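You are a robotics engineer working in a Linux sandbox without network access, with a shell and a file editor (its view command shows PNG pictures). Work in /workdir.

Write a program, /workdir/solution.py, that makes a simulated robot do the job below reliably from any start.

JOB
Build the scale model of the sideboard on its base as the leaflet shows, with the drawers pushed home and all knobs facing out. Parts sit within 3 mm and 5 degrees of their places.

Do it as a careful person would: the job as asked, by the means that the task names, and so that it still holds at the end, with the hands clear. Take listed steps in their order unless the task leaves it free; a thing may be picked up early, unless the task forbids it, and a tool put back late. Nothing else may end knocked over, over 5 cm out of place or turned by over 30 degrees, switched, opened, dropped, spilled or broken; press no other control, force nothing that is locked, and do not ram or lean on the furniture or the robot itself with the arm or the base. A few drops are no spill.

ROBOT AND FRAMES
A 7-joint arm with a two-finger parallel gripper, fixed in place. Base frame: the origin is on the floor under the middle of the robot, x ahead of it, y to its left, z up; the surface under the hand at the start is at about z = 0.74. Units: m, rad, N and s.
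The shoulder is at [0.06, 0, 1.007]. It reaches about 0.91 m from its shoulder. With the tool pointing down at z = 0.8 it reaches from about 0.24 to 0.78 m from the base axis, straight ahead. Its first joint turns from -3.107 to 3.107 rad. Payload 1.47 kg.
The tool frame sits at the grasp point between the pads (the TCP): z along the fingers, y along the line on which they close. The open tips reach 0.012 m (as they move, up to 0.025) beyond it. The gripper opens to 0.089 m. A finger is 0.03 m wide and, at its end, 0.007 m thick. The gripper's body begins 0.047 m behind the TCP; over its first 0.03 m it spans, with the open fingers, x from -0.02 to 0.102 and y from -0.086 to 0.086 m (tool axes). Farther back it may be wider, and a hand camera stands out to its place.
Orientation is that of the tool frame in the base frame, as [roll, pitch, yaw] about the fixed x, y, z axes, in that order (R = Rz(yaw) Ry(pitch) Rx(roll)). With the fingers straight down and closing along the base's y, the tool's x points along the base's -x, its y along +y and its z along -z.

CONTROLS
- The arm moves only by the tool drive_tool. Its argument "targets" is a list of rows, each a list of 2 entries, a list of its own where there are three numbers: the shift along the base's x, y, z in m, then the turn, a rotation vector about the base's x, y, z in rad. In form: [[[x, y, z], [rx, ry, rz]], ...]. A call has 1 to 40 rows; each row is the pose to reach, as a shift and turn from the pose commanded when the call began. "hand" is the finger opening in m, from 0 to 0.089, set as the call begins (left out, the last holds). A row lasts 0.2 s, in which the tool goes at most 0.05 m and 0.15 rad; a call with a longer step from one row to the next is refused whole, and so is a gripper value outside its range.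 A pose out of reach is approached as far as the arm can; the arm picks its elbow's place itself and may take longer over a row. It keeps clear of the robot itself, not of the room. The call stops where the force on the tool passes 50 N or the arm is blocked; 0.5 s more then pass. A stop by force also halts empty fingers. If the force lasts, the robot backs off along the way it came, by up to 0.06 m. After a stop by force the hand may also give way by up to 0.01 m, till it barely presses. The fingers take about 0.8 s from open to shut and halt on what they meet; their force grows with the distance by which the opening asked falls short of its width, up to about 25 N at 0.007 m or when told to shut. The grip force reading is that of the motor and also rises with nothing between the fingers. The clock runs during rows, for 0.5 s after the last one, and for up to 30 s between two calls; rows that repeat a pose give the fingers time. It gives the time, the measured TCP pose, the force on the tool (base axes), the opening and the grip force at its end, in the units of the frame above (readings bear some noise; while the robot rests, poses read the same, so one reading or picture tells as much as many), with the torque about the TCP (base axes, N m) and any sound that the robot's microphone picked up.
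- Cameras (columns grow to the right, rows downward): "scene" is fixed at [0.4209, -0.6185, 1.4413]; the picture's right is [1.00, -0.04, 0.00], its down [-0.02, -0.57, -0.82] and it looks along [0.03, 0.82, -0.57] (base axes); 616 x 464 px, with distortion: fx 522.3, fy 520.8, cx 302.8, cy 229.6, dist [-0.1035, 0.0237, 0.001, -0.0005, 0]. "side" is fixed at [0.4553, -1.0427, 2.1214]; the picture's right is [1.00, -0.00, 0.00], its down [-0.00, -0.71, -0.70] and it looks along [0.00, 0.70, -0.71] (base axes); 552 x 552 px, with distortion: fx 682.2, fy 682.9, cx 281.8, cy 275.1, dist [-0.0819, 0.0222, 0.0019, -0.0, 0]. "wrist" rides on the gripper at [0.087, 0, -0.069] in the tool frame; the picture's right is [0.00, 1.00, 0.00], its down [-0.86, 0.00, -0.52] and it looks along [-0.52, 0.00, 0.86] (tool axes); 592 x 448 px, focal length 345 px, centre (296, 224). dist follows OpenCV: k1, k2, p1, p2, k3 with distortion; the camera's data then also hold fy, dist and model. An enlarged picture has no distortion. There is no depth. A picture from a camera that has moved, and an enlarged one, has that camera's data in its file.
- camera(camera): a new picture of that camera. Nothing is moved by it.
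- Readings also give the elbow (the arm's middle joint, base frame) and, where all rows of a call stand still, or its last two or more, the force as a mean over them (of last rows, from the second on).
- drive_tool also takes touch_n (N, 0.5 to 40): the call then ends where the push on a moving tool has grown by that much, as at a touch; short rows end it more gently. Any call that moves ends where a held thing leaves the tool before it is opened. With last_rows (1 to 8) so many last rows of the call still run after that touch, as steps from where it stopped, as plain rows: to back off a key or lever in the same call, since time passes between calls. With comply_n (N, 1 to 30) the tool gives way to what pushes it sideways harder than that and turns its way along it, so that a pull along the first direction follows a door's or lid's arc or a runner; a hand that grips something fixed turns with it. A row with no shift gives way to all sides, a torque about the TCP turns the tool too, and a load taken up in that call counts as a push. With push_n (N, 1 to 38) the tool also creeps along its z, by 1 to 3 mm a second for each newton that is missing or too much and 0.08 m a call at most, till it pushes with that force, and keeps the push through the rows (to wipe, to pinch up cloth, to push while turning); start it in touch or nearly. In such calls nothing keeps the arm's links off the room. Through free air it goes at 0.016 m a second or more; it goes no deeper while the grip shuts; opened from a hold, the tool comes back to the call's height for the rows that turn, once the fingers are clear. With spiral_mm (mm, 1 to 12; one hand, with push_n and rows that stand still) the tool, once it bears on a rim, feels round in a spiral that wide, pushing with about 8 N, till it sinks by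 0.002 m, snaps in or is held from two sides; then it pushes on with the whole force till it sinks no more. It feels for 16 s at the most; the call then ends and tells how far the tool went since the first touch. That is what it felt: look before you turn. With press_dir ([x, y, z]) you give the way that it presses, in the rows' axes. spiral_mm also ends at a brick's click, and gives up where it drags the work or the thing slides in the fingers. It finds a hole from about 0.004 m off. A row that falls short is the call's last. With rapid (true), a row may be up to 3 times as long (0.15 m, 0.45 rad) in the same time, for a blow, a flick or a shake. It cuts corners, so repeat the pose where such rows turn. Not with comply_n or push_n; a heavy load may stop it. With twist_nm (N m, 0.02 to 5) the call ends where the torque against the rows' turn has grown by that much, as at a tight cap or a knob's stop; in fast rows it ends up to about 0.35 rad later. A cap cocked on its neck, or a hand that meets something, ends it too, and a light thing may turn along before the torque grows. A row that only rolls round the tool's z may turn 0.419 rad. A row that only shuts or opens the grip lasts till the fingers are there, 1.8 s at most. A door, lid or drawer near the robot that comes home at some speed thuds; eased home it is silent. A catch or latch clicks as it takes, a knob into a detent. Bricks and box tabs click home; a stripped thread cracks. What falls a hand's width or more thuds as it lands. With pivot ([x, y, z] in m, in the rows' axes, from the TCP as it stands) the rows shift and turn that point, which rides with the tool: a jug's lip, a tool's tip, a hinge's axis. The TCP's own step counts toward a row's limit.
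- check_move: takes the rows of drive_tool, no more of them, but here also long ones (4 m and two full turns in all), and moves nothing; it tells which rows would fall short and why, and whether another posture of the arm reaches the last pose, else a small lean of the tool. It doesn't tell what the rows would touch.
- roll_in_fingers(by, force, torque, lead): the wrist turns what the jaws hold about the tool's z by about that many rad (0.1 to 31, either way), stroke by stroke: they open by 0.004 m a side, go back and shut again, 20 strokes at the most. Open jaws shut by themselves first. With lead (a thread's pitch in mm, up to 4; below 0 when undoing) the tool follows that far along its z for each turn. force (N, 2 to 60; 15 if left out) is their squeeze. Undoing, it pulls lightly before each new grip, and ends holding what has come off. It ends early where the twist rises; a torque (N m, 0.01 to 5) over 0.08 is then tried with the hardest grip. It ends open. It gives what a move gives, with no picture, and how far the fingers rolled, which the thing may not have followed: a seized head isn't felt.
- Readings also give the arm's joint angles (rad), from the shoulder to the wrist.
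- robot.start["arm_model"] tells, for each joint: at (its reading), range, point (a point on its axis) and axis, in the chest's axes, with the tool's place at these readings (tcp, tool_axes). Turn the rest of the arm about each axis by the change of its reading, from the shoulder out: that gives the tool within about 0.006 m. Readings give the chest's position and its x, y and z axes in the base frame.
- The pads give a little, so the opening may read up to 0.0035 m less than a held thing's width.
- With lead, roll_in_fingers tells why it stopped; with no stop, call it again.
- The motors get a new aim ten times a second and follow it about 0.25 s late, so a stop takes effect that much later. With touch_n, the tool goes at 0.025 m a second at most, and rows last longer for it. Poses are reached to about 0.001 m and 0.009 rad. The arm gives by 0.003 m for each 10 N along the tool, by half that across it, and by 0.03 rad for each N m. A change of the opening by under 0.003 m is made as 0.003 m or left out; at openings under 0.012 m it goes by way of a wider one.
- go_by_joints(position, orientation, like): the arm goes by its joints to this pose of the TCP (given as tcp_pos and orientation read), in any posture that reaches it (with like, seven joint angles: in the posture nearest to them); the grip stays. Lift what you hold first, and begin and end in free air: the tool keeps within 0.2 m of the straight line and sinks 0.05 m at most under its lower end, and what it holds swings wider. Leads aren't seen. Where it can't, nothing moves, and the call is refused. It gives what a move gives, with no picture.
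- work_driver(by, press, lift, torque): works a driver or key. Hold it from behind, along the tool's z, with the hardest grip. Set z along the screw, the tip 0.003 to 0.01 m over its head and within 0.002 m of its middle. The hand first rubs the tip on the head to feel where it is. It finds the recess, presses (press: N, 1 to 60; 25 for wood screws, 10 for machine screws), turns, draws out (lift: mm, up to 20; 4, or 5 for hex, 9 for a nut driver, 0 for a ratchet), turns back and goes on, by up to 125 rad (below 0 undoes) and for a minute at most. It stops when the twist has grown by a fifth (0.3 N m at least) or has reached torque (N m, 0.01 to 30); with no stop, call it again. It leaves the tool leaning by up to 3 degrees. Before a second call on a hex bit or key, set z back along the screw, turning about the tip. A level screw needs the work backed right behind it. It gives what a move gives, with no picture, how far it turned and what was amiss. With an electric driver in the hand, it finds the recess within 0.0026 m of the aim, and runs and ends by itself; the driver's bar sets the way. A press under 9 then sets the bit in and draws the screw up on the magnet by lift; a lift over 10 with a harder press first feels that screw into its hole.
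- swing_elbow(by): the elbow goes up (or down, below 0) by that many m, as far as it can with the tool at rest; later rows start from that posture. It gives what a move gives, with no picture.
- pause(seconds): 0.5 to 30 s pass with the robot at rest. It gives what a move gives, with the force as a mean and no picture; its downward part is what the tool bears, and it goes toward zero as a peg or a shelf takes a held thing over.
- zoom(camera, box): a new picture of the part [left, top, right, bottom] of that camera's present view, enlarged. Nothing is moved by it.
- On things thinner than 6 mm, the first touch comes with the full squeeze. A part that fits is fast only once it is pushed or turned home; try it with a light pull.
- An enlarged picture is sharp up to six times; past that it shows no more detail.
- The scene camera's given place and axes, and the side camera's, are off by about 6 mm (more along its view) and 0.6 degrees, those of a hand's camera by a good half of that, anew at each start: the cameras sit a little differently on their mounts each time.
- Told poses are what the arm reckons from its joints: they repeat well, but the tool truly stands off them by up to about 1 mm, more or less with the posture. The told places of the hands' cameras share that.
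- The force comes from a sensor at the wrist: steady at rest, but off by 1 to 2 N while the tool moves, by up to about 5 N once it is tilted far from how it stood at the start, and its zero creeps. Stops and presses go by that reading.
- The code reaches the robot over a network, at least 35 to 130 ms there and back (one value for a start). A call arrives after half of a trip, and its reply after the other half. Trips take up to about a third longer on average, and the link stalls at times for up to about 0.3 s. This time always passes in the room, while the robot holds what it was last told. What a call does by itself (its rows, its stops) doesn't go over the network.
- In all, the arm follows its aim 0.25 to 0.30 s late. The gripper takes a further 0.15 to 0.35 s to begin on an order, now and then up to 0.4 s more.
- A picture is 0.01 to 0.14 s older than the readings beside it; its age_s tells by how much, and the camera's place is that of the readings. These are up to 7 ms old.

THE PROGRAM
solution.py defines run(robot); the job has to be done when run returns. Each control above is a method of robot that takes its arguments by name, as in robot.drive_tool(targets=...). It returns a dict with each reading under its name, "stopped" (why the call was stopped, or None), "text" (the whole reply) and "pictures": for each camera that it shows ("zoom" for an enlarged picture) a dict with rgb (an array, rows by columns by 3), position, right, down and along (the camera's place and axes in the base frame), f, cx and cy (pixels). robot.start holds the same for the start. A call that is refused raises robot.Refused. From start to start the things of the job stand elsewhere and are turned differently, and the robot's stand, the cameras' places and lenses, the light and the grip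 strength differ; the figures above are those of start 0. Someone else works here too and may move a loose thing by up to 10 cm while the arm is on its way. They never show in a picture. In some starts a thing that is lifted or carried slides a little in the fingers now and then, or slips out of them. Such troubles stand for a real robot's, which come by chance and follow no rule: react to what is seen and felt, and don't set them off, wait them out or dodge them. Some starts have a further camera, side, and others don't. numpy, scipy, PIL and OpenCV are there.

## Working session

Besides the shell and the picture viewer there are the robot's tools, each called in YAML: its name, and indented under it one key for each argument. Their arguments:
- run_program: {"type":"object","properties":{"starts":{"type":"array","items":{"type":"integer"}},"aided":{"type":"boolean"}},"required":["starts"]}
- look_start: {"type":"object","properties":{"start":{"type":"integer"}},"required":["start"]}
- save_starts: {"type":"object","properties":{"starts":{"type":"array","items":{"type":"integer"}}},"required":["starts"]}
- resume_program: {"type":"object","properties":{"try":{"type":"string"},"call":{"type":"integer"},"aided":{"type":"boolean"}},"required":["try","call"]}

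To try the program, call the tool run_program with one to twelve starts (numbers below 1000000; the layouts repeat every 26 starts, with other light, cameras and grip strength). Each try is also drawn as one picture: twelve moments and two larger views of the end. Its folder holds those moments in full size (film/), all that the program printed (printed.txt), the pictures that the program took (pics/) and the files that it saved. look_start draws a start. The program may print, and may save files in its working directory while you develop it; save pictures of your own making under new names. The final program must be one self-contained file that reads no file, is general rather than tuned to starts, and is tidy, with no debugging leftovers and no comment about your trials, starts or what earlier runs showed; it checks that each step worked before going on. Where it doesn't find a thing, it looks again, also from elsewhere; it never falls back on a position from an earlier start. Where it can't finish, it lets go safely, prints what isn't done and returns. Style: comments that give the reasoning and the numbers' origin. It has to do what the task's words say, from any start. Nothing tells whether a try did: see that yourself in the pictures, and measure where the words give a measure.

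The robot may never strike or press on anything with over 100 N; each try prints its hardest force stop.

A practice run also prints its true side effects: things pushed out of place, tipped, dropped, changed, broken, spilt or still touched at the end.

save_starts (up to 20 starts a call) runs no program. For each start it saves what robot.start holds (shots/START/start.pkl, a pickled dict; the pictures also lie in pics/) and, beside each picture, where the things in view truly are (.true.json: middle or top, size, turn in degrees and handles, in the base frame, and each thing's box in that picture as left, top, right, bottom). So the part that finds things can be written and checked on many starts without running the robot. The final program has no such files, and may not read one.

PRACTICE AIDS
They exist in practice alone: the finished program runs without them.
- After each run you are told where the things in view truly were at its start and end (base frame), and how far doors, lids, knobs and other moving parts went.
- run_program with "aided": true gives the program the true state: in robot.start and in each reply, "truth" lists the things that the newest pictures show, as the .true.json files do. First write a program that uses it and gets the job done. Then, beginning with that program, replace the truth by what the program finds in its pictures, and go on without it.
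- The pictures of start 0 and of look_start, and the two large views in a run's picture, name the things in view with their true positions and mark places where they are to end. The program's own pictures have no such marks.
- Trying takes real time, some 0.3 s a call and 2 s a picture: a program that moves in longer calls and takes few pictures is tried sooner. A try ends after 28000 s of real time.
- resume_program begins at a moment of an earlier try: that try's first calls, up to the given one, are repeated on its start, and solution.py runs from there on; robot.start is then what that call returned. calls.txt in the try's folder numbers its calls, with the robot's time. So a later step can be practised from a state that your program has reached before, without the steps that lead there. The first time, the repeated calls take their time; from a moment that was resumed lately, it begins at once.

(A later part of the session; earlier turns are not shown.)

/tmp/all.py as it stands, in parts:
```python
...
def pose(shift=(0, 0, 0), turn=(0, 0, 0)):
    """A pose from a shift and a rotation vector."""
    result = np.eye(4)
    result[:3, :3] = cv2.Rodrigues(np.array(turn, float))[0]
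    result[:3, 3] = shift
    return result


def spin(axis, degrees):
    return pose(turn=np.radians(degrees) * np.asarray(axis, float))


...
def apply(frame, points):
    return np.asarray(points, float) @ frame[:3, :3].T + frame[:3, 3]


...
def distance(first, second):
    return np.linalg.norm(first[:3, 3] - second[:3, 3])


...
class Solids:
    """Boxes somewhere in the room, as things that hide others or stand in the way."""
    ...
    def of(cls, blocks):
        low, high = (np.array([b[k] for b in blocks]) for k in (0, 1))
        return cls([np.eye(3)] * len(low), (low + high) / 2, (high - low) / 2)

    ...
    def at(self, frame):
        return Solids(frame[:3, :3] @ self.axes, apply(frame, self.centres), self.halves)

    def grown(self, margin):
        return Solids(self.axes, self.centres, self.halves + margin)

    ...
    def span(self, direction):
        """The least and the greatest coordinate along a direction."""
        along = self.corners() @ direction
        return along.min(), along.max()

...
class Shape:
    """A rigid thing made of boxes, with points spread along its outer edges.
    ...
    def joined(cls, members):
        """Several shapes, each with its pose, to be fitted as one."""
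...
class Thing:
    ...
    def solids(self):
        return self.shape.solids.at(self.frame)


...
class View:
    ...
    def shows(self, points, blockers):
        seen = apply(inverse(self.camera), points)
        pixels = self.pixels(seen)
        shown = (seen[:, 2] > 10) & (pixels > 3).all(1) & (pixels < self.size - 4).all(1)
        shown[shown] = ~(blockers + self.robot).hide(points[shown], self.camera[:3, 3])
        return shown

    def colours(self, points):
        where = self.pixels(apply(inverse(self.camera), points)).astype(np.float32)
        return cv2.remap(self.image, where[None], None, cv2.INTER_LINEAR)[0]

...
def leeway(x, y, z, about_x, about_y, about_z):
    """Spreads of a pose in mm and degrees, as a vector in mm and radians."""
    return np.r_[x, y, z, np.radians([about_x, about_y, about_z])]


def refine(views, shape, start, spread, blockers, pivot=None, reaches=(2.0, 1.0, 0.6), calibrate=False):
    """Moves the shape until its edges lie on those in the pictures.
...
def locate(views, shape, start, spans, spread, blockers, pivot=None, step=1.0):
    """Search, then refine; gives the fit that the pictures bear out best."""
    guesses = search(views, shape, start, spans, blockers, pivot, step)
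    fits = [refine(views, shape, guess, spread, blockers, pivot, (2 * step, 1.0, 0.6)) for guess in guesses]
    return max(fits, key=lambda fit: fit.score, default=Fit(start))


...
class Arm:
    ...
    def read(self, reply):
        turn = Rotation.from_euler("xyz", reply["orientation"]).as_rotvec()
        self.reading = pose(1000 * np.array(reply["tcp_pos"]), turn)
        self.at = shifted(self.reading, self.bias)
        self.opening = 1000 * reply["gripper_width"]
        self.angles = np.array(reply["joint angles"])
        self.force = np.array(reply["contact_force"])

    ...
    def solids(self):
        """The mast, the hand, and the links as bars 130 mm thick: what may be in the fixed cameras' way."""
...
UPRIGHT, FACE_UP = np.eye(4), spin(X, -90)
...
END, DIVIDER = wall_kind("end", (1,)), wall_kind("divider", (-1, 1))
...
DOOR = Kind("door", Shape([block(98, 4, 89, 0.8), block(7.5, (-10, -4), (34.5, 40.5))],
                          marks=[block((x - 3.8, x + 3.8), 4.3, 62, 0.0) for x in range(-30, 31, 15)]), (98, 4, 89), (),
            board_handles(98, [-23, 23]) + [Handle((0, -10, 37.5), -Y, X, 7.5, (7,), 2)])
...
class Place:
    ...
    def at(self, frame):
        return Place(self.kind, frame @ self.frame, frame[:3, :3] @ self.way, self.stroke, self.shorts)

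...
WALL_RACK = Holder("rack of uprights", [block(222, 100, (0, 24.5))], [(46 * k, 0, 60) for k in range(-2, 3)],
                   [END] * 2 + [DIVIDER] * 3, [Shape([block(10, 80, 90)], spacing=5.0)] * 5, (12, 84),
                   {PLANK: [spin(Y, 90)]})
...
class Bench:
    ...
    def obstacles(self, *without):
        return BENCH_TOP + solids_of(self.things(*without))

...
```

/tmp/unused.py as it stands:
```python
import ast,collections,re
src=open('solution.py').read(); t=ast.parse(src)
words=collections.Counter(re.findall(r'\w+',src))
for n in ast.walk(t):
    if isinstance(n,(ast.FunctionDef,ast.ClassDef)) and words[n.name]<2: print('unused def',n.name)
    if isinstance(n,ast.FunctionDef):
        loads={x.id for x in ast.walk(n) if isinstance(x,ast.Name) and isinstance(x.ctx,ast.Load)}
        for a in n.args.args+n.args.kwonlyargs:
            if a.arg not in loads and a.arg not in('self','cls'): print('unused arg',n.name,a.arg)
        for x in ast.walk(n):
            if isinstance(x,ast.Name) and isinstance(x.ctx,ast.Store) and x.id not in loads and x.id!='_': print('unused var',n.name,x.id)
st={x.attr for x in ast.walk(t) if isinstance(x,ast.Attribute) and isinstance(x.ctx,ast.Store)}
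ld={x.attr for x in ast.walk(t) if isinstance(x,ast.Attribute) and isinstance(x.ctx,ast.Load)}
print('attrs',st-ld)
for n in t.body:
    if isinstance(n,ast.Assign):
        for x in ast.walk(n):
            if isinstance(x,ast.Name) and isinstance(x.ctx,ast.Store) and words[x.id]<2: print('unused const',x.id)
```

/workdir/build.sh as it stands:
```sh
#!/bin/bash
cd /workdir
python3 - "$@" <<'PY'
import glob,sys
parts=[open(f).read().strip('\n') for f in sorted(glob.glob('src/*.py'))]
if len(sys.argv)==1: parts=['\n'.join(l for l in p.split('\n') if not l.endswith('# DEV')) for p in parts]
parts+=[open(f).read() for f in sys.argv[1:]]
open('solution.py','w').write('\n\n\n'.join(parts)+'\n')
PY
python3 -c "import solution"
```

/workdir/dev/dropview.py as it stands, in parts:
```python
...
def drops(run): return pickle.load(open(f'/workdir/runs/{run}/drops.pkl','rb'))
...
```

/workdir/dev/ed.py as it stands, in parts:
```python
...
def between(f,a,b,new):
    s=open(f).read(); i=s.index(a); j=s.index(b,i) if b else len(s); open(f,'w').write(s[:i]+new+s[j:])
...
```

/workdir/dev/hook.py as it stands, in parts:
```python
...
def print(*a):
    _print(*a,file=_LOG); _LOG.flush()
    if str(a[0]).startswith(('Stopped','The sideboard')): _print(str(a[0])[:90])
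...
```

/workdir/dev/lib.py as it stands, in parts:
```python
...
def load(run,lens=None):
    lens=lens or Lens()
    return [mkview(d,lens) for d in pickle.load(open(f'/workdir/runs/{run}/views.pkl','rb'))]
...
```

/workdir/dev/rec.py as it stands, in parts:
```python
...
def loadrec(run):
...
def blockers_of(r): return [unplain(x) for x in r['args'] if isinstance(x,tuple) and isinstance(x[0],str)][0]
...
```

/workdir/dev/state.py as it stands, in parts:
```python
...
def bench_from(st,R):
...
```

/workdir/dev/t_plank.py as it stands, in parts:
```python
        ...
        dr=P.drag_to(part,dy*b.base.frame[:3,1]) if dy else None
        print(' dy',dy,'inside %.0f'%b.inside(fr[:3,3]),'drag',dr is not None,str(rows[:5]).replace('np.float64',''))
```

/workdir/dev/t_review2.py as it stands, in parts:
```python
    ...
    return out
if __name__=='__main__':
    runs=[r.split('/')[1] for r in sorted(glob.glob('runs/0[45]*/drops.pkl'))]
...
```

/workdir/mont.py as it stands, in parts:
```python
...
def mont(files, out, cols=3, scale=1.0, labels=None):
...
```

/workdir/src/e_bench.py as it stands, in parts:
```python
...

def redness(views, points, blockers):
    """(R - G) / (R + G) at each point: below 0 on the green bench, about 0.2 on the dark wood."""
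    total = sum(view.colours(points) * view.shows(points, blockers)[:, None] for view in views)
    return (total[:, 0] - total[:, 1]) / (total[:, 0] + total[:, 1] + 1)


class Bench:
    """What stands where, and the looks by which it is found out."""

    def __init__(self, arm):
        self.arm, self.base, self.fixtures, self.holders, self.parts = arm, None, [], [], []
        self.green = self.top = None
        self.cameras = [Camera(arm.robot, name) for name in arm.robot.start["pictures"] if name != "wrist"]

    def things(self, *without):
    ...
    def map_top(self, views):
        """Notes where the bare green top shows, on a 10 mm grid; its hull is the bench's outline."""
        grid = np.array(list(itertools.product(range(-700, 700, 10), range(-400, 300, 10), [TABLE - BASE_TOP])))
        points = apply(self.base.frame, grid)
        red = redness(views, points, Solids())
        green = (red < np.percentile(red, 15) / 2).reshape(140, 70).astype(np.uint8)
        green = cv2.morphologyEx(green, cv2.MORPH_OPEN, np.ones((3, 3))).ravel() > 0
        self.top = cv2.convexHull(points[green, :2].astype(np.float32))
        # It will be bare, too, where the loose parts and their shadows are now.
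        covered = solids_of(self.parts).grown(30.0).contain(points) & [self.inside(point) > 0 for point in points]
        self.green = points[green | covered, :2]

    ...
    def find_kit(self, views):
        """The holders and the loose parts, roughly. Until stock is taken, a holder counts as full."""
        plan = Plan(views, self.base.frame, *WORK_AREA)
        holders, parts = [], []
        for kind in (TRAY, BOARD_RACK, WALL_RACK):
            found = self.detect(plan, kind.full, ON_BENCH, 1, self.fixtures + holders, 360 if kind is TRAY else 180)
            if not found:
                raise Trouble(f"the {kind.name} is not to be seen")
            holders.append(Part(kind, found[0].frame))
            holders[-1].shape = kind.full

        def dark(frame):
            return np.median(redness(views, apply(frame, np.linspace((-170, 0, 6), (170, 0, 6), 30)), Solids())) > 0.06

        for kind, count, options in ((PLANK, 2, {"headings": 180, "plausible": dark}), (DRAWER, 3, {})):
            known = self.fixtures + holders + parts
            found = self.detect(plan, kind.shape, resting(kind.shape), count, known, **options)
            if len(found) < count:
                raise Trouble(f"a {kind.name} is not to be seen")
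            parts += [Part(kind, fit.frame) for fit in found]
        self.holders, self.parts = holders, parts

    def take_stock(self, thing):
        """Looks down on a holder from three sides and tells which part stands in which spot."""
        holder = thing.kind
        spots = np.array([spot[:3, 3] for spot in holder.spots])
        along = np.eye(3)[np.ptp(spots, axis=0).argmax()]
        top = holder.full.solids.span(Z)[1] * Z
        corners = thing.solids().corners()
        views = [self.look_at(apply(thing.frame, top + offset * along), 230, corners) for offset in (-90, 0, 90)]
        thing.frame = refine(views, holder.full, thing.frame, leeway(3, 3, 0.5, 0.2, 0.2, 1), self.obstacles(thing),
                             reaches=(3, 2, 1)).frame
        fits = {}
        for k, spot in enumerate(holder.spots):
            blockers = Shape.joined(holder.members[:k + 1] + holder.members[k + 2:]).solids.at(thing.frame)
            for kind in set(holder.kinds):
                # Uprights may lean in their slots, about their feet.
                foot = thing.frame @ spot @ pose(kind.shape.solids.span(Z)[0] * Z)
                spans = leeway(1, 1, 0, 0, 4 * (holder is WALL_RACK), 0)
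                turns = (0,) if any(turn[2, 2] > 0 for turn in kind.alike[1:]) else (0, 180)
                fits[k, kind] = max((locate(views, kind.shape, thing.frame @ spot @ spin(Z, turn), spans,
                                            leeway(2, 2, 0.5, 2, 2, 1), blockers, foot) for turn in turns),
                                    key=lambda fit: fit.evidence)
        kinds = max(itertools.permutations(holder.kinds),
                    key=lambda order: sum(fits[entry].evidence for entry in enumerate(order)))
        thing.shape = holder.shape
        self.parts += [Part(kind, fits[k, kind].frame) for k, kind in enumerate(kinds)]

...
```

View /workdir/v/a.png

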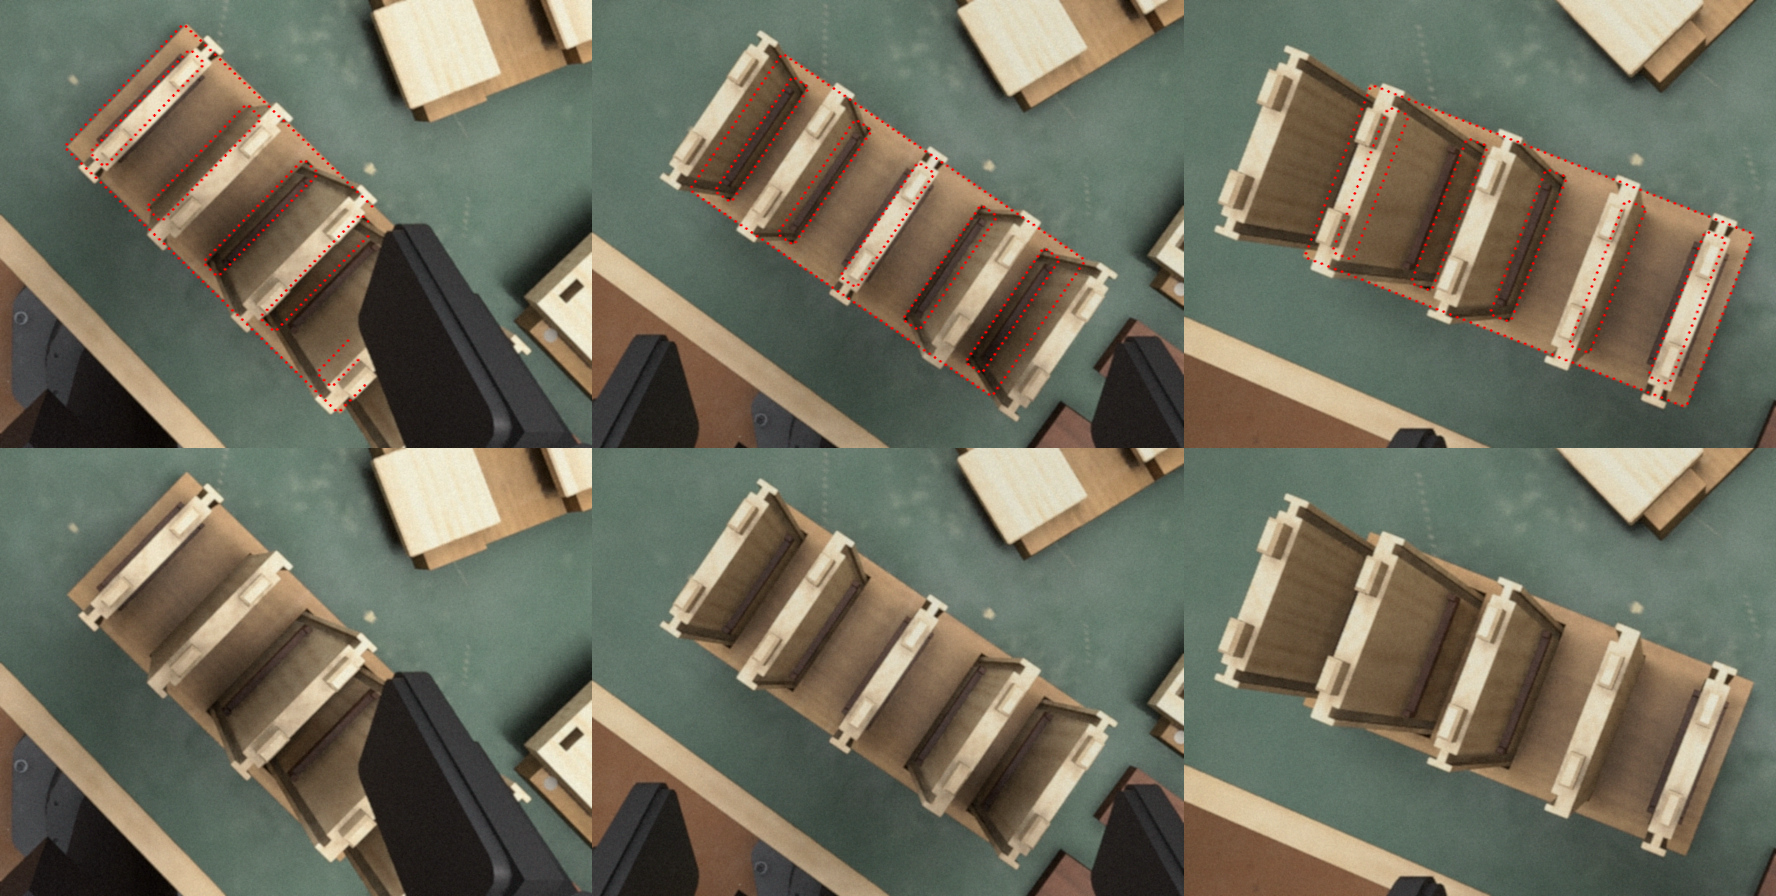

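```bash
cd /workdir; cat > dev/t_stock.py <<'E'
from dev.t_plan2 import *
import glob
def table(run,name):
    V,rec,R=loadrec(run)
    r=next(r for r in rec if r['caller']=='take_stock' and r['shape']==name); views=V.of(r); holder=globals()[name]; frame=r['frame']
    fits={}
    for k, spot in enumerate(holder.spots):
        blockers = Shape.joined(holder.members[:k + 1] + holder.members[k + 2:]).solids.at(frame)
        for kind in set(holder.kinds):
            foot = frame @ spot @ pose(kind.shape.solids.span(Z)[0] * Z)
            spans = leeway(1, 1, 0, 0, 4 * (holder is WALL_RACK), 0)
            turns = (0,) if any(turn[2, 2] > 0 for turn in kind.alike[1:]) else (0, 180)
            for turn in turns:
                f=locate(views, kind.shape, frame @ spot @ spin(Z, turn), spans, leeway(2, 2, 0.5, 2, 2, 1), blockers, foot)
                fits[k,kind.name,turn]=(f.frame,f.score,f.shown,f.evidence)
    return views,fits
def one(run):
    try: return run,{n:table(run,n)[1] for n in ('WALL_RACK','BOARD_RACK','TRAY')}
    except Exception as e: return run,None
if __name__=='__main__':
    runs=[r.split('/')[1] for r in sorted(glob.glob('runs/0[45]*/rec.pkl'))][-64:]
    with mp.Pool(2) as p: A={r:t for r,t in p.imap(one,runs,1) if t}
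    pickle.dump(A,open('/tmp/stock.pkl','wb'))
E
time timeout 570 dev/py -m dev.t_stock; cat > /tmp/s.py <<'E'
import pickle,numpy as np,itertools
A=pickle.load(open('/tmp/stock.pkl','rb'))
K={'WALL_RACK':['end']*2+['divider']*3,'BOARD_RACK':['door','narrow backboard','wide backboard']*2,'TRAY':['wide shelf','narrow shelf']*2}
rows=[]
for run,T in A.items():
    row=[run]
    for n,ks in K.items():
        F=T[n]; ev=lambda k,kind:max(v[3] for key,v in F.items() if key[:2]==(k,kind))
        S=sorted(((sum(ev(k,x) for k,x in enumerate(o)),o) for o in set(itertools.permutations(ks))),reverse=True)
        row+=[''.join(x[0] for x in S[0][1]),round(S[0][0]-S[1][0])]
        row+=[round(min([abs(F[k,x,0][3]-F[k,x,180][3]) for k,x in enumerate(S[0][1]) if (k,x,180) in F],default=99))]
    rows.append(row)
print(len(rows))
for r in sorted(rows,key=lambda r:r[2])[:12]: print(r)
for c in (2,3,5,6,8): print(c,np.percentile([r[c] for r in rows],[0,5,25,50,100]))
F=A['058_start263']['WALL_RACK']
for k,v in F.items(): print(k,np.round(v[1:],2))
E
python3 /tmp/s.py
```

```text
46
['058_start263', 'ddeed', 5, 32, 'ddnnww', 47, 10, 'wwnn', 102, 99]
['058_start278', 'deded', 8, 30, 'ddnnww', 53, 2, 'wwnn', 120, 99]
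['048_start162', 'deded', 18, 46, 'wwnndd', 59, 8, 'wwnn', 121, 99]
['051_start184', 'deded', 24, 83, 'ddnnww', 69, 17, 'wwnn', 100, 99]
['051_start185', 'deded', 27, 46, 'ddnnww', 63, 15, 'wwnn', 109, 99]
['054_start16', 'deded', 27, 58, 'ddnnww', 67, 7, 'wwnn', 108, 99]
['048_start161', 'deded', 29, 74, 'ddnnww', 76, 9, 'wwnn', 124, 99]
['058_start260', 'deded', 29, 49, 'wwnndd', 56, 14, 'wwnn', 113, 99]
['048_start158', 'deded', 30, 78, 'ddnnww', 63, 8, 'wwnn', 105, 99]
['051_start168', 'deded', 30, 61, 'ddnnww', 48, 10, 'wwnn', 104, 99]
['051_start190', 'deded', 30, 75, 'wwnndd', 57, 9, 'wwnn', 113, 99]
['058_start272', 'deded', 30, 68, 'ddnnww', 64, 2, 'wwnn', 95, 99]
2 [ 5.   19.5  30.25 36.   46.  ]
3 [30.  43.  66.5 77.  91. ]
5 [43. 48. 52. 59. 79.]
6 [ 2.    5.25  9.   10.   20.  ]
8 [ 94.   98.5 109.  115.5 130. ]
(0, 'divider', 0) [  0.67 432.03  51.16]
(0, 'end', 0) [  0.69 414.08  56.09]
(0, 'end', 180) [  0.67 282.1   35.15]
(1, 'divider', 0) [  0.66 473.64  52.07]
(1, 'end', 0) [  0.64 441.    41.66]
(1, 'end', 180) [  0.6  330.78  16.11]
(2, 'divider', 0) [  0.66 447.    49.74]
(2, 'end', 0) [  0.72 355.95  60.09]
(2, 'end', 180) [  0.63 360.31  28.05]
(3, 'divider', 0) [  0.6  384.77  20.24]
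(3, 'end', 0) [  0.6  259.1   14.15]
(3, 'end', 180) [  0.68 355.96  47.01]
(4, 'divider', 0) [  0.75 318.    63.77]
(4, 'end', 0) [  0.78 204.03  47.72]
(4, 'end', 180) [  0.76 300.83  62.  ]
real	1m32.768s
user	2m56.912s
sys	0m2.369s
```

```bash
cd /workdir; cat > dev/t_stock2.py <<'E'
from dev.t_plan2 import *
import glob
def one(run):
    V,rec,R=loadrec(run); out=[]; seen=[]
    for r in rec:
        if r['caller']=='come_over' and r['shape'] in ('END','DIVIDER','DOOR') and abs(r['frame'][2,2])>0.98 and r['frame'][2,3]<803 and all(distance(r['frame'],s)>10 for s in seen):
            seen.append(r['frame']); views=V.of(r); bl=blockers_of(r)
            alts={'END':[(END,0),(DIVIDER,0),(END,180)],'DIVIDER':[(DIVIDER,0),(END,0),(END,180)],'DOOR':[(DOOR,0),(DOOR,180)]}[r['shape']]
            f=[refine(views,k.shape,r['frame']@spin(Z,t),leeway(1,1,.4,.5,.5,1),bl,reaches=(1,0.6)) for k,t in alts]
            out.append((run,r['shape'],r['views'],round(f[0].evidence-max(x.evidence for x in f[1:]),1),round(f[0].score,2),round(f[0].shown)))
    return out
if __name__=='__main__':
    runs=[r.split('/')[1] for r in sorted(glob.glob('runs/0[45]*/rec.pkl'))][-64:]
    with mp.Pool(2) as p: A=[a for o in p.imap(one,runs,1) for a in o]
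    for n in ('END','DIVIDER','DOOR'):
        B=sorted((a for a in A if a[1]==n),key=lambda a:a[3]); print(n,len(B),np.percentile([a[3] for a in B],[0,5,25,50,100])); print(*B[:5],sep='\n')
E
timeout 570 dev/py -m dev.t_stock2 2>&1 | sed 's/np.float64//g'
```

```text
END 92 [-1.2   10.15  15.675 17.35  21.5  ]
('058_start263', 'END', [39], (-1.2), (0.93), 125)
('058_start276', 'END', [39], (6.5), (0.92), 142)
('048_start165', 'END', [45], (8.3), (0.91), 142)
('057_start258', 'END', [29], (8.4), (0.9), 119)
('057_start251', 'END', [39], (8.5), (0.95), 140)
DIVIDER 138 [-17.6     2.785   5.125   6.75   10.7  ]
('058_start263', 'DIVIDER', [62], (-17.6), (0.75), 147)
('048_start158', 'DIVIDER', [52], (1.6), (0.94), 147)
('051_start188', 'DIVIDER', [62], (2.3), (0.91), 149)
('057_start258', 'DIVIDER', [65], (2.4), (0.9), 147)
('048_start165', 'DIVIDER', [98], (2.5), (0.9), 159)
DOOR 88 [-1.7    0.375  3.075  5.2   11.7  ]
('048_start161', 'DOOR', [241], (-1.7), (0.78), 133)
('048_start158', 'DOOR', [229], (-1.2), (0.83), 122)
('057_start258', 'DOOR', [284], (-0.4), (0.88), 99)
('048_start158', 'DOOR', [219], (-0.2), (0.87), 122)
('054_start22', 'DOOR', [232], (0.2), (0.81), 137)
```

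```bash
cd /workdir; grep "take_stock refine BOARD" runs/058_start278/log.txt runs/058_start272/log.txt | cut -c1-120; cat > /tmp/v.py <<'E'
from dev.rec import *
ims=[]
for run in ('058_start278','058_start272'):
    V,rec,R=loadrec(run); r=next(r for r in rec if r['caller']=='take_stock' and r['shape']=='BOARD_RACK')
    ims+=[cv2.resize(v.image.astype(np.uint8),(592,448)) for v in V.of(r)]
mont(ims,'v/a.png',3,1.0)
E
dev/py /tmp/v.py
```

```text
runs/058_start278/log.txt:    #40 take_stock refine BOARD_RACK pics [14, 15, 16] score 0.74 shown 491 d=(-0.0 -0.4 -0.1 
runs/058_start272/log.txt:    #40 take_stock refine BOARD_RACK pics [14, 15, 16] score 0.88 shown 451 d=(0.5 -0.1 -0.1 |
```

View /workdir/v/a.png

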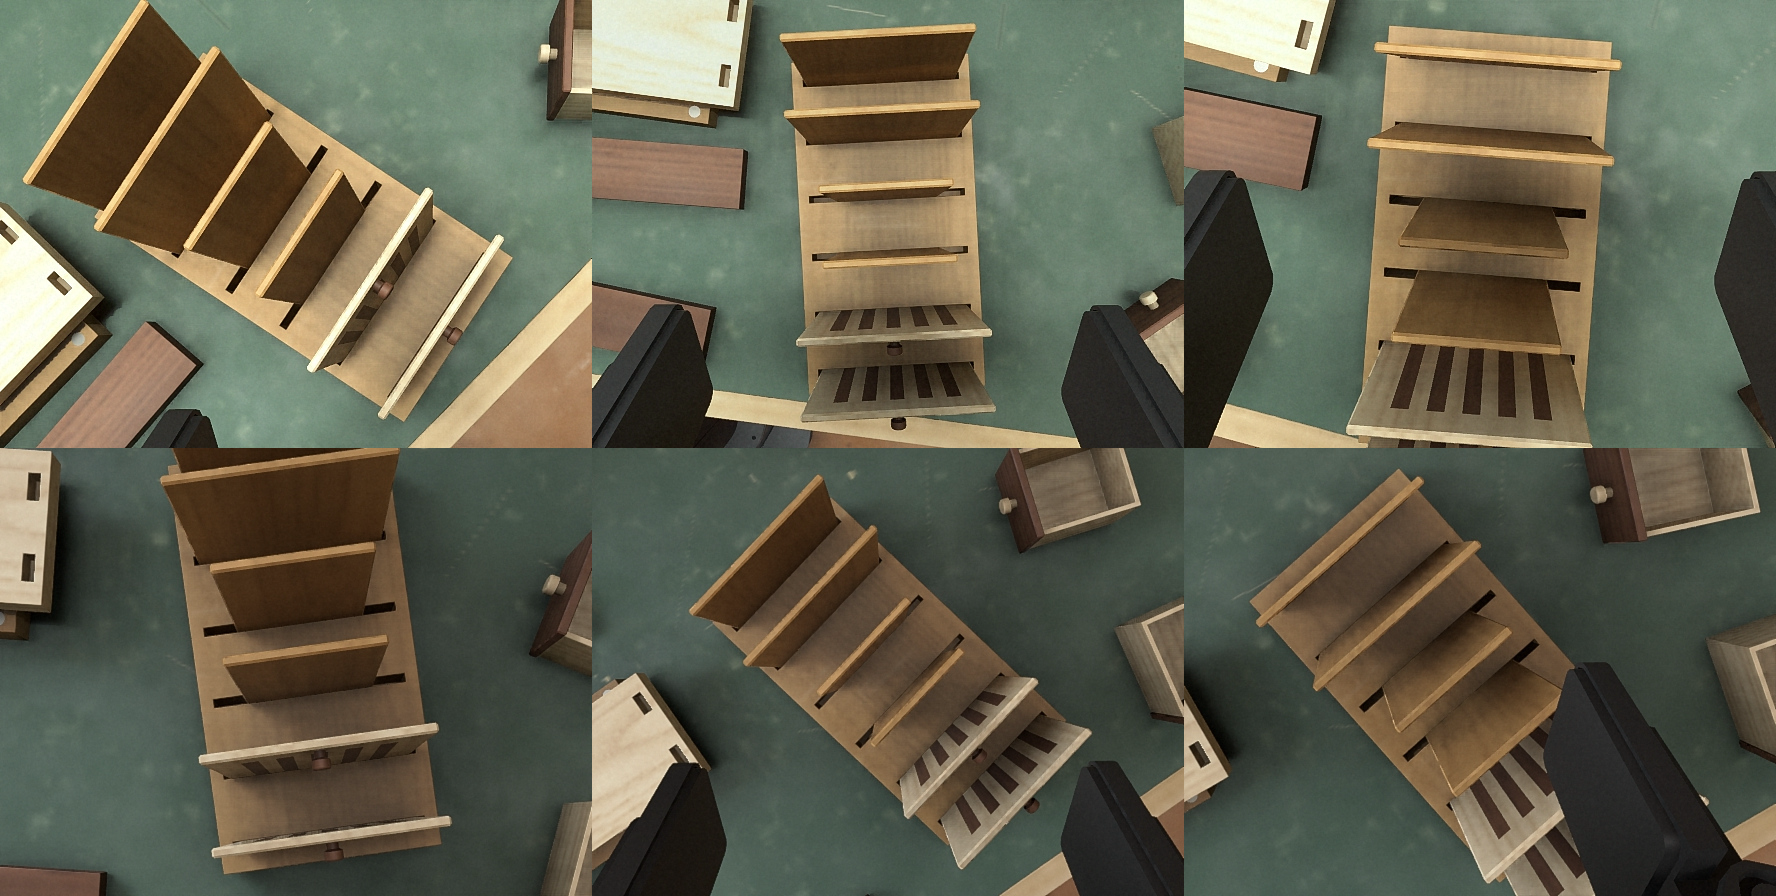

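```bash
cd /workdir; cat > dev/t_stock3.py <<'E'
from dev.t_plan2 import *
A=pickle.load(open('/tmp/stock.pkl','rb'))
def col(views,points,blockers):
    return sum(view.colours(points) * view.shows(points, blockers)[:, None] for view in views)
out={k:[] for k in ('end','end wrong','divider','knob','no knob','board')}
for run,T in A.items():
    V,rec,R=loadrec(run)
    for name,kind in (('WALL_RACK',END),('BOARD_RACK',DOOR)):
        r=next(r for r in rec if r['caller']=='take_stock' and r['shape']==name); views=V.of(r); holder=globals()[name]; F=T[name]
        for k in range(len(holder.spots)):
            bl=Shape.joined(holder.members[:k + 1] + holder.members[k + 2:]).solids.at(r['frame'])
            vals=[]
            for turn in (0,180):
                f=F[k,kind.name,turn][0]
                if kind is END:
                    c=col(views,apply(f,[(x,y,45) for x in (-3.4,0) for y in (-35,35)]),bl).reshape(2,-1).sum(1); vals.append(c[0]/c[1])
                else:
                    P=apply(f,[(x,y,38.5) for x in (-2,0,2) for y in (-6,-8)])
                    c=col(views,P,bl+DOOR.body.solids.at(f)).sum(0); vals.append((c@(1,-2,1))/(c.sum()+1))
            if kind is END:
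                if k%2: out['end'].append(max(vals)); out['end wrong'].append(min(vals))
                else: out['divider'].append(max(vals))
            else:
                ev=lambda k,n:max(v[3] for key,v in F.items() if key[:2]==(k,n))
                doors=(0,1) if ev(0,'door')+ev(1,'door')>ev(4,'door')+ev(5,'door') else (4,5)
                if k in doors:
                    t=0 if doors==(0,1) else 1
                    out['knob'].append(vals[t]); out['no knob'].append(vals[1-t]); out.setdefault('diff',[]).append(vals[t]-vals[1-t])
                else: out['board'].append(max(vals))
for k,v in out.items(): print(k,len(v),np.percentile(v,[0,2,10,50,90,98,100]).round(3))
E
dev/py -m dev.t_stock3
```

```text
end 92 [0.785 0.82  0.875 1.003 1.029 1.034 1.048]
end wrong 92 [0.374 0.382 0.394 0.491 0.658 0.719 0.802]
divider 138 [0.32  0.326 0.385 0.469 0.543 0.605 0.752]
knob 92 [0.02  0.033 0.046 0.059 0.074 0.082 0.091]
no knob 92 [-0.018 -0.016 -0.006  0.008  0.023  0.033  0.034]
board 184 [-0.033 -0.021 -0.01   0.004  0.018  0.027  0.035]
diff 92 [0.036 0.039 0.043 0.053 0.061 0.067 0.072]
```

```bash
cd /workdir; cat > dev/t_knob.py <<'E'
from dev.t_plan2 import *
import glob
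def col(views,points,blockers):
    return sum(view.colours(points) * view.shows(points, blockers)[:, None] for view in views)
def one(run):
    try: D=drops(run); V,rec,R=loadrec(run)
    except Exception: return []
    out=[]; seen=[]
    for k,d in enumerate(D):
        if d['state']['parts'][d['part']][0]!='DOOR' or d.get('found') is None or any(distance(d['found'],s)<5 for s in seen): continue
        seen.append(d['found'])
        try: b=bench_from(d['state'],R)
        except Exception: continue
        part=b.parts[d['part']]; views=[V[i] for i in d['views']]; bl=b.obstacles(part); row=[]
        for turn in (UPRIGHT,spin(Z,180),spin(X,180),spin(Y,180)):
            f=refine(views,DOOR.shape,d['found']@turn,leeway(4,4,4,6,6,6),bl,reaches=(3,2,1,0.6))
            own=bl+DOOR.body.solids.at(f.frame).grown(-0.3)
            c=col(views,apply(f.frame,[(x,y,37.5) for x in (-2,0,2) for y in (-6,-8)]),own).sum(0)
            r=col(views,apply(f.frame,[(x,y,37.5) for x in (-12,12) for y in (-2,2)]),own).sum(0)
            row.append('%4.0f/%5.2f'%(f.evidence,(c@(1,-2,1))/(c.sum()+1)))
        out.append(f"{run}:{k} up {d['found'][2,:3].round(1)} ref {(r@(1,-2,1))/(r.sum()+1):.2f} "+' '.join(row))
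    return out
if __name__=='__main__':
    runs=[r.split('/')[1] for r in sorted(glob.glob('runs/0[2345]*/drops.pkl'))]
    with mp.Pool(2) as p:
        for o in p.imap(one,runs,1):
            for l in o: print(l)
E
timeout 500 dev/py -m dev.t_knob | head -40
```

```text
030_start55:4 up [0.  1.  0.1] ref -0.03  740/ 0.00  672/-0.03  675/-0.03  740/ 0.00
030_start55:6 up [-0.   1.   0.1] ref -0.03  750/ 0.00  684/-0.03  672/-0.03  750/ 0.00
038_start138:3 up [-0. -1. -0.] ref -0.02  794/ 0.07  750/ 0.00  750/ 0.00  681/-0.02
038_start138:4 up [ 0. -1.  0.] ref -0.03  769/ 0.06  724/ 0.00  724/ 0.00  650/-0.03
038_start138:5 up [ 0. -1. -0.] ref -0.03  725/ 0.06  690/ 0.00  690/ 0.00  625/-0.03
038_start138:7 up [ 0. -1. -0.] ref -0.03  741/ 0.06  700/ 0.00  700/ 0.00  645/-0.03
038_start138:8 up [ 0. -1. -0.] ref -0.03  719/ 0.06  683/ 0.00  683/ 0.00  625/-0.03
038_start138:9 up [ 0. -1. -0.] ref -0.03  689/ 0.06  656/ 0.00  656/ 0.00  614/-0.03
038_start138:10 up [ 0. -1. -0.] ref -0.03  691/ 0.06  656/ 0.00  656/ 0.00  614/-0.03
038_start138:11 up [-0.   1.   0.1] ref -0.02  373/ 0.00  344/-0.03  312/-0.02  373/ 0.00
038_start138:12 up [-0.   1.  -0.1] ref -0.02 -112/ 0.00 -192/-0.02 -175/-0.03 -108/ 0.00
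038_start138:13 up [0.  1.  0.1] ref -0.02  758/ 0.00  693/-0.02  686/-0.02  758/ 0.00
047_start133:12 up [ 0. -1. -0.] ref -0.02  728/ 0.06  695/ 0.00  695/ 0.00  622/-0.03
047_start133:13 up [0.  1.  0.1] ref -0.02  715/-0.04  642/-0.02  635/-0.03  708/ 0.00
```

```bash
cd /workdir; cat > /tmp/e.py <<'E'
from dev.ed import *
between(E_,'def redness(','class Bench:','''def colours_at(views, points, blockers):
    """For each point, the sum of its colours in the views that show it."""
    return sum(view.colours(points) * view.shows(points, blockers)[:, None] for view in views)


def redness(views, points):
    """(R - G) / (R + G) at each point: below 0 on the green bench, about 0.2 on the dark wood."""
    red, green, _ = colours_at(views, points, Solids()).T
    return (red - green) / (red + green + 1)


def likeness(views, kind, fit, blockers):
    """The evidence for a part that stands in a rack. Grooves and knobs have few edges, so their colours count too."""
    if kind is END:
        # Its top is evenly bright across, where a divider's second pair of grooves is half as bright.
        outer, middle = (colours_at(views, apply(fit.frame, [(x, -35, 45), (x, 35, 45)]), blockers) for x in (-3.4, 0))
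        return fit.evidence + 100 * outer.sum() / (middle.sum() + 1)
    if kind is DOOR:
        # The knob has a tinge of purple: by this measure 0.05 more than what shows where there is none.
        points = apply(fit.frame, list(itertools.product((-2, 0, 2), (-6, -8), [38.5])))
        knob = colours_at(views, points, blockers + kind.body.solids.at(fit.frame)).sum(0)
        return fit.evidence + 600 * knob @ (1, -2, 1) / (knob.sum() + 1)
    return fit.evidence


''')
sub(E_,'redness(views, points, Solids())','redness(views, points)')
sub(E_,'30)), Solids())) > 0.06','30)))) > 0.06')
between(E_,'''                fits[k, kind] = max((locate''','''        thing.shape = holder.shape''','''                ways = [locate(views, kind.shape, thing.frame @ spot @ spin(Z, turn), spans,
                               leeway(2, 2, 0.5, 2, 2, 1), blockers, foot) for turn in turns]
                rated = [likeness(views, kind, fit, blockers) for fit in ways]
                merits[k, kind], fits[k, kind] = max(rated), ways[np.argmax(rated)]
        kinds = max(itertools.permutations(holder.kinds), key=lambda order: sum(map(merits.get, enumerate(order))))
''')
sub(E_,'''        fits = {}
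''','''        merits, fits = {}, {}
''')
E
PYTHONPATH=. python3 /tmp/e.py; grep -n "redness" src/*.py; for f in src/*.py; do awk 'length>120 && !/# DEV$/ {print FILENAME":"NR}' $f; done
sed -i 's/fits\[k,kind.name,turn\]=(f.frame,f.score,f.shown,f.evidence)/fits[k,kind.name,turn]=(f.frame,f.score,f.shown,likeness(views,kind,f,blockers))/' dev/t_stock.py; timeout 500 dev/py -m dev.t_stock; python3 /tmp/s.py | head -19 | grep -v "^\[.*deded', [4-9][0-9]"
```

```text
src/e_bench.py:35:def redness(views, points):
src/e_bench.py:178:        red = redness(views, points)
src/e_bench.py:214:            return np.median(redness(views, apply(frame, np.linspace((-170, 0, 6), (170, 0, 6), 30)))) > 0.06
46
['058_start263', 'deded', 28, 79, 'ddnnww', 47, 41, 'wwnn', 102, 99]
2 [ 28.    60.    77.25  87.   102.  ]
3 [ 67.    80.25 100.   109.5  138.  ]
5 [43. 48. 52. 59. 79.]
6 [32.  34.  38.  41.5 52. ]
8 [ 94.   98.5 109.  115.5 130. ]
(0, 'divider', 0) [  0.67 432.03  51.16]
```

```bash
cd /workdir; sed -i 's/return fit.evidence + 100 \* outer.sum()/return fit.evidence + 150 * outer.sum()/' src/e_bench.py; cat > /tmp/s2.py <<'E'
import re,glob,collections,numpy as np
D=collections.defaultdict(list)
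for f in sorted(glob.glob('runs/05[1-8]*/log.txt')):
    run=f.split('/')[1]; L=open(f).read().split('\n'); groups=collections.OrderedDict()
    for i,l in enumerate(L):
        m=re.match(r'\s+#\d+ (\w+) (\w+) (\w+) pics (\[.*\]) score ([\d.]+) shown (\d+)',l)
        if m and m[1] in ('come_over','look_in_hand','look_at_seat','settle','calibrate','look_round'):
            groups.setdefault((m[1] if m[1]!='calibrate' else m[1]+m[2],m[3],m[4]),[]).append((float(m[5]),int(m[6])))
    for (c,s,p),v in groups.items():
        b=max(v); D[c,s].append((b[0],b[1],run[-3:],p))
for k in sorted(D):
    a=sorted(x for x in D[k] if x[1]>0); s=[x[0] for x in a]
    print('%-30s'%' '.join(k),len(a),np.percentile(s,[0,1,5,50]).round(2),[(x[0],x[1],x[2]) for x in a[:4]])
E
python3 /tmp/s2.py
```

```text
calibratelocate BASE           136 [0.87 0.88 0.92 0.99] [(0.87, 213, '276'), (0.88, 225, 't22'), (0.89, 206, 't16'), (0.89, 218, '189')]
calibraterefine BASE           34 [0.9  0.9  0.91 0.97] [(0.9, 1276, '263'), (0.9, 1378, '258'), (0.91, 1297, '276'), (0.91, 1332, '278')]
come_over DIVIDER              104 [0.77 0.86 0.89 0.93] [(0.77, 147, '263'), (0.86, 158, '260'), (0.88, 147, '257'), (0.88, 148, 't22')]
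come_over DOOR                 64 [0.8  0.8  0.82 0.89] [(0.8, 106, 't22'), (0.8, 113, '185'), (0.82, 110, '276'), (0.82, 119, 't22')]
come_over DRAWER               123 [0.01 0.1  0.29 0.99] [(0.01, 67, '272'), (0.1, 92, '267'), (0.12, 92, '190'), (0.12, 96, '274')]
come_over END                  68 [0.89 0.89 0.89 0.94] [(0.89, 125, '265'), (0.89, 125, 't22'), (0.89, 127, '258'), (0.89, 137, '263')]
come_over NARROW_BOARD         70 [0.81 0.82 0.84 0.94] [(0.81, 40, '276'), (0.82, 40, '189'), (0.83, 55, '273'), (0.84, 41, '236')]
come_over NARROW_SHELF         72 [0.51 0.62 0.81 0.99] [(0.51, 10, '263'), (0.66, 14, '263'), (0.76, 24, '263'), (0.79, 15, '263')]
come_over PLANK                117 [0.74 0.83 0.85 0.98] [(0.74, 88, '187'), (0.83, 86, '189'), (0.84, 73, '269'), (0.84, 84, '265')]
come_over WIDE_BOARD           67 [0.82 0.83 0.85 0.94] [(0.82, 71, '191'), (0.83, 44, '168'), (0.83, 44, '265'), (0.84, 44, '276')]
come_over WIDE_SHELF           75 [0.81 0.82 0.83 0.98] [(0.81, 52, '263'), (0.82, 46, 't17'), (0.82, 47, '273'), (0.82, 49, '257')]
look_at_seat DIVIDER           106 [0.79 0.82 0.85 0.88] [(0.79, 485, '263'), (0.82, 1096, '258'), (0.82, 1669, '258'), (0.83, 518, '236')]
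look_at_seat DOOR              62 [0.84 0.86 0.89 0.92] [(0.84, 344, '236'), (0.87, 326, '274'), (0.88, 416, '185'), (0.89, 303, '265')]
look_at_seat DRAWER            158 [0.71 0.78 0.81 0.9 ] [(0.71, 25, '183'), (0.77, 26, '190'), (0.78, 16, '273'), (0.78, 23, '191')]
look_at_seat END               68 [0.85 0.86 0.86 0.91] [(0.85, 432, '184'), (0.86, 237, 't14'), (0.86, 380, '273'), (0.86, 420, 't22')]
look_at_seat NARROW_BOARD      68 [0.84 0.85 0.87 0.97] [(0.84, 58, '182'), (0.85, 64, '168'), (0.85, 69, '190'), (0.86, 69, '190')]
look_at_seat NARROW_SHELF      108 [0.34 0.36 0.39 0.96] [(0.34, 191, '263'), (0.36, 185, '263'), (0.36, 199, '263'), (0.37, 122, '263')]
look_at_seat PLANK             67 [0.67 0.7  0.8  0.92] [(0.67, 176, '193'), (0.71, 481, '193'), (0.8, 149, '265'), (0.8, 158, '267')]
look_at_seat WIDE_BOARD        66 [0.79 0.82 0.88 0.97] [(0.79, 81, '190'), (0.83, 68, '272'), (0.85, 78, '190'), (0.87, 70, '236')]
look_at_seat WIDE_SHELF        73 [0.83 0.84 0.86 0.94] [(0.83, 37, '189'), (0.84, 38, '190'), (0.85, 53, '189'), (0.85, 134, '189')]
look_in_hand DIVIDER           211 [0.83 0.84 0.86 0.89] [(0.83, 451, '236'), (0.84, 476, '184'), (0.84, 476, '257'), (0.85, 421, '265')]
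look_in_hand DOOR              134 [0.85 0.86 0.89 0.93] [(0.85, 407, '185'), (0.86, 407, '185'), (0.87, 359, '273'), (0.87, 404, '185')]
look_in_hand DRAWER            262 [0.78 0.82 0.87 0.94] [(0.78, 191, '244'), (0.82, 195, '258'), (0.82, 198, '258'), (0.82, 203, '244')]
look_in_hand END               149 [0.85 0.85 0.87 0.91] [(0.85, 279, 't14'), (0.85, 391, 't22'), (0.86, 365, '269'), (0.86, 386, '185')]
look_in_hand NARROW_BOARD      135 [0.8  0.82 0.85 0.93] [(0.8, 72, 't14'), (0.82, 127, '276'), (0.83, 140, '185'), (0.84, 128, '276')]
look_in_hand NARROW_SHELF      178 [0.72 0.79 0.86 0.94] [(0.72, 88, '258'), (0.77, 83, '257'), (0.8, 93, '272'), (0.81, 97, '272')]
look_in_hand PLANK             144 [0.77 0.78 0.8  0.9 ] [(0.77, 185, 't16'), (0.78, 135, '187'), (0.78, 186, 't16'), (0.79, 96, 't14')]
look_in_hand WIDE_BOARD        138 [0.79 0.81 0.85 0.93] [(0.79, 140, '276'), (0.81, 162, '191'), (0.82, 158, '185'), (0.83, 132, '276')]
look_in_hand WIDE_SHELF        174 [0.7  0.75 0.86 0.93] [(0.7, 83, '258'), (0.74, 116, 't22'), (0.76, 107, 't22'), (0.81, 105, '183')]
look_round guide               6717 [0.5  0.77 0.83 0.92] [(0.5, 111, '258'), (0.52, 246, '263'), (0.53, 209, '263'), (0.54, 146, '258')]
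settle guide                   68 [0.84 0.84 0.85 0.91] [(0.84, 5555, '190'), (0.84, 5917, '184'), (0.85, 5437, '273'), (0.85, 6378, '256')]
```

```bash
cd /workdir && ./build.sh && wc -l solution.py && grep -n "DEV\|hook" solution.py | head; for f in src/*.py; do awk 'length>120 && !/# DEV$/ {print FILENAME":"NR}' $f; done; python3 /tmp/unused.py; dev/py -c "import ast,sys; ast.parse(open('solution.py').read()); print('ok')"
```

```text
2369 solution.py
unused def __add__
attrs set()
ok
```

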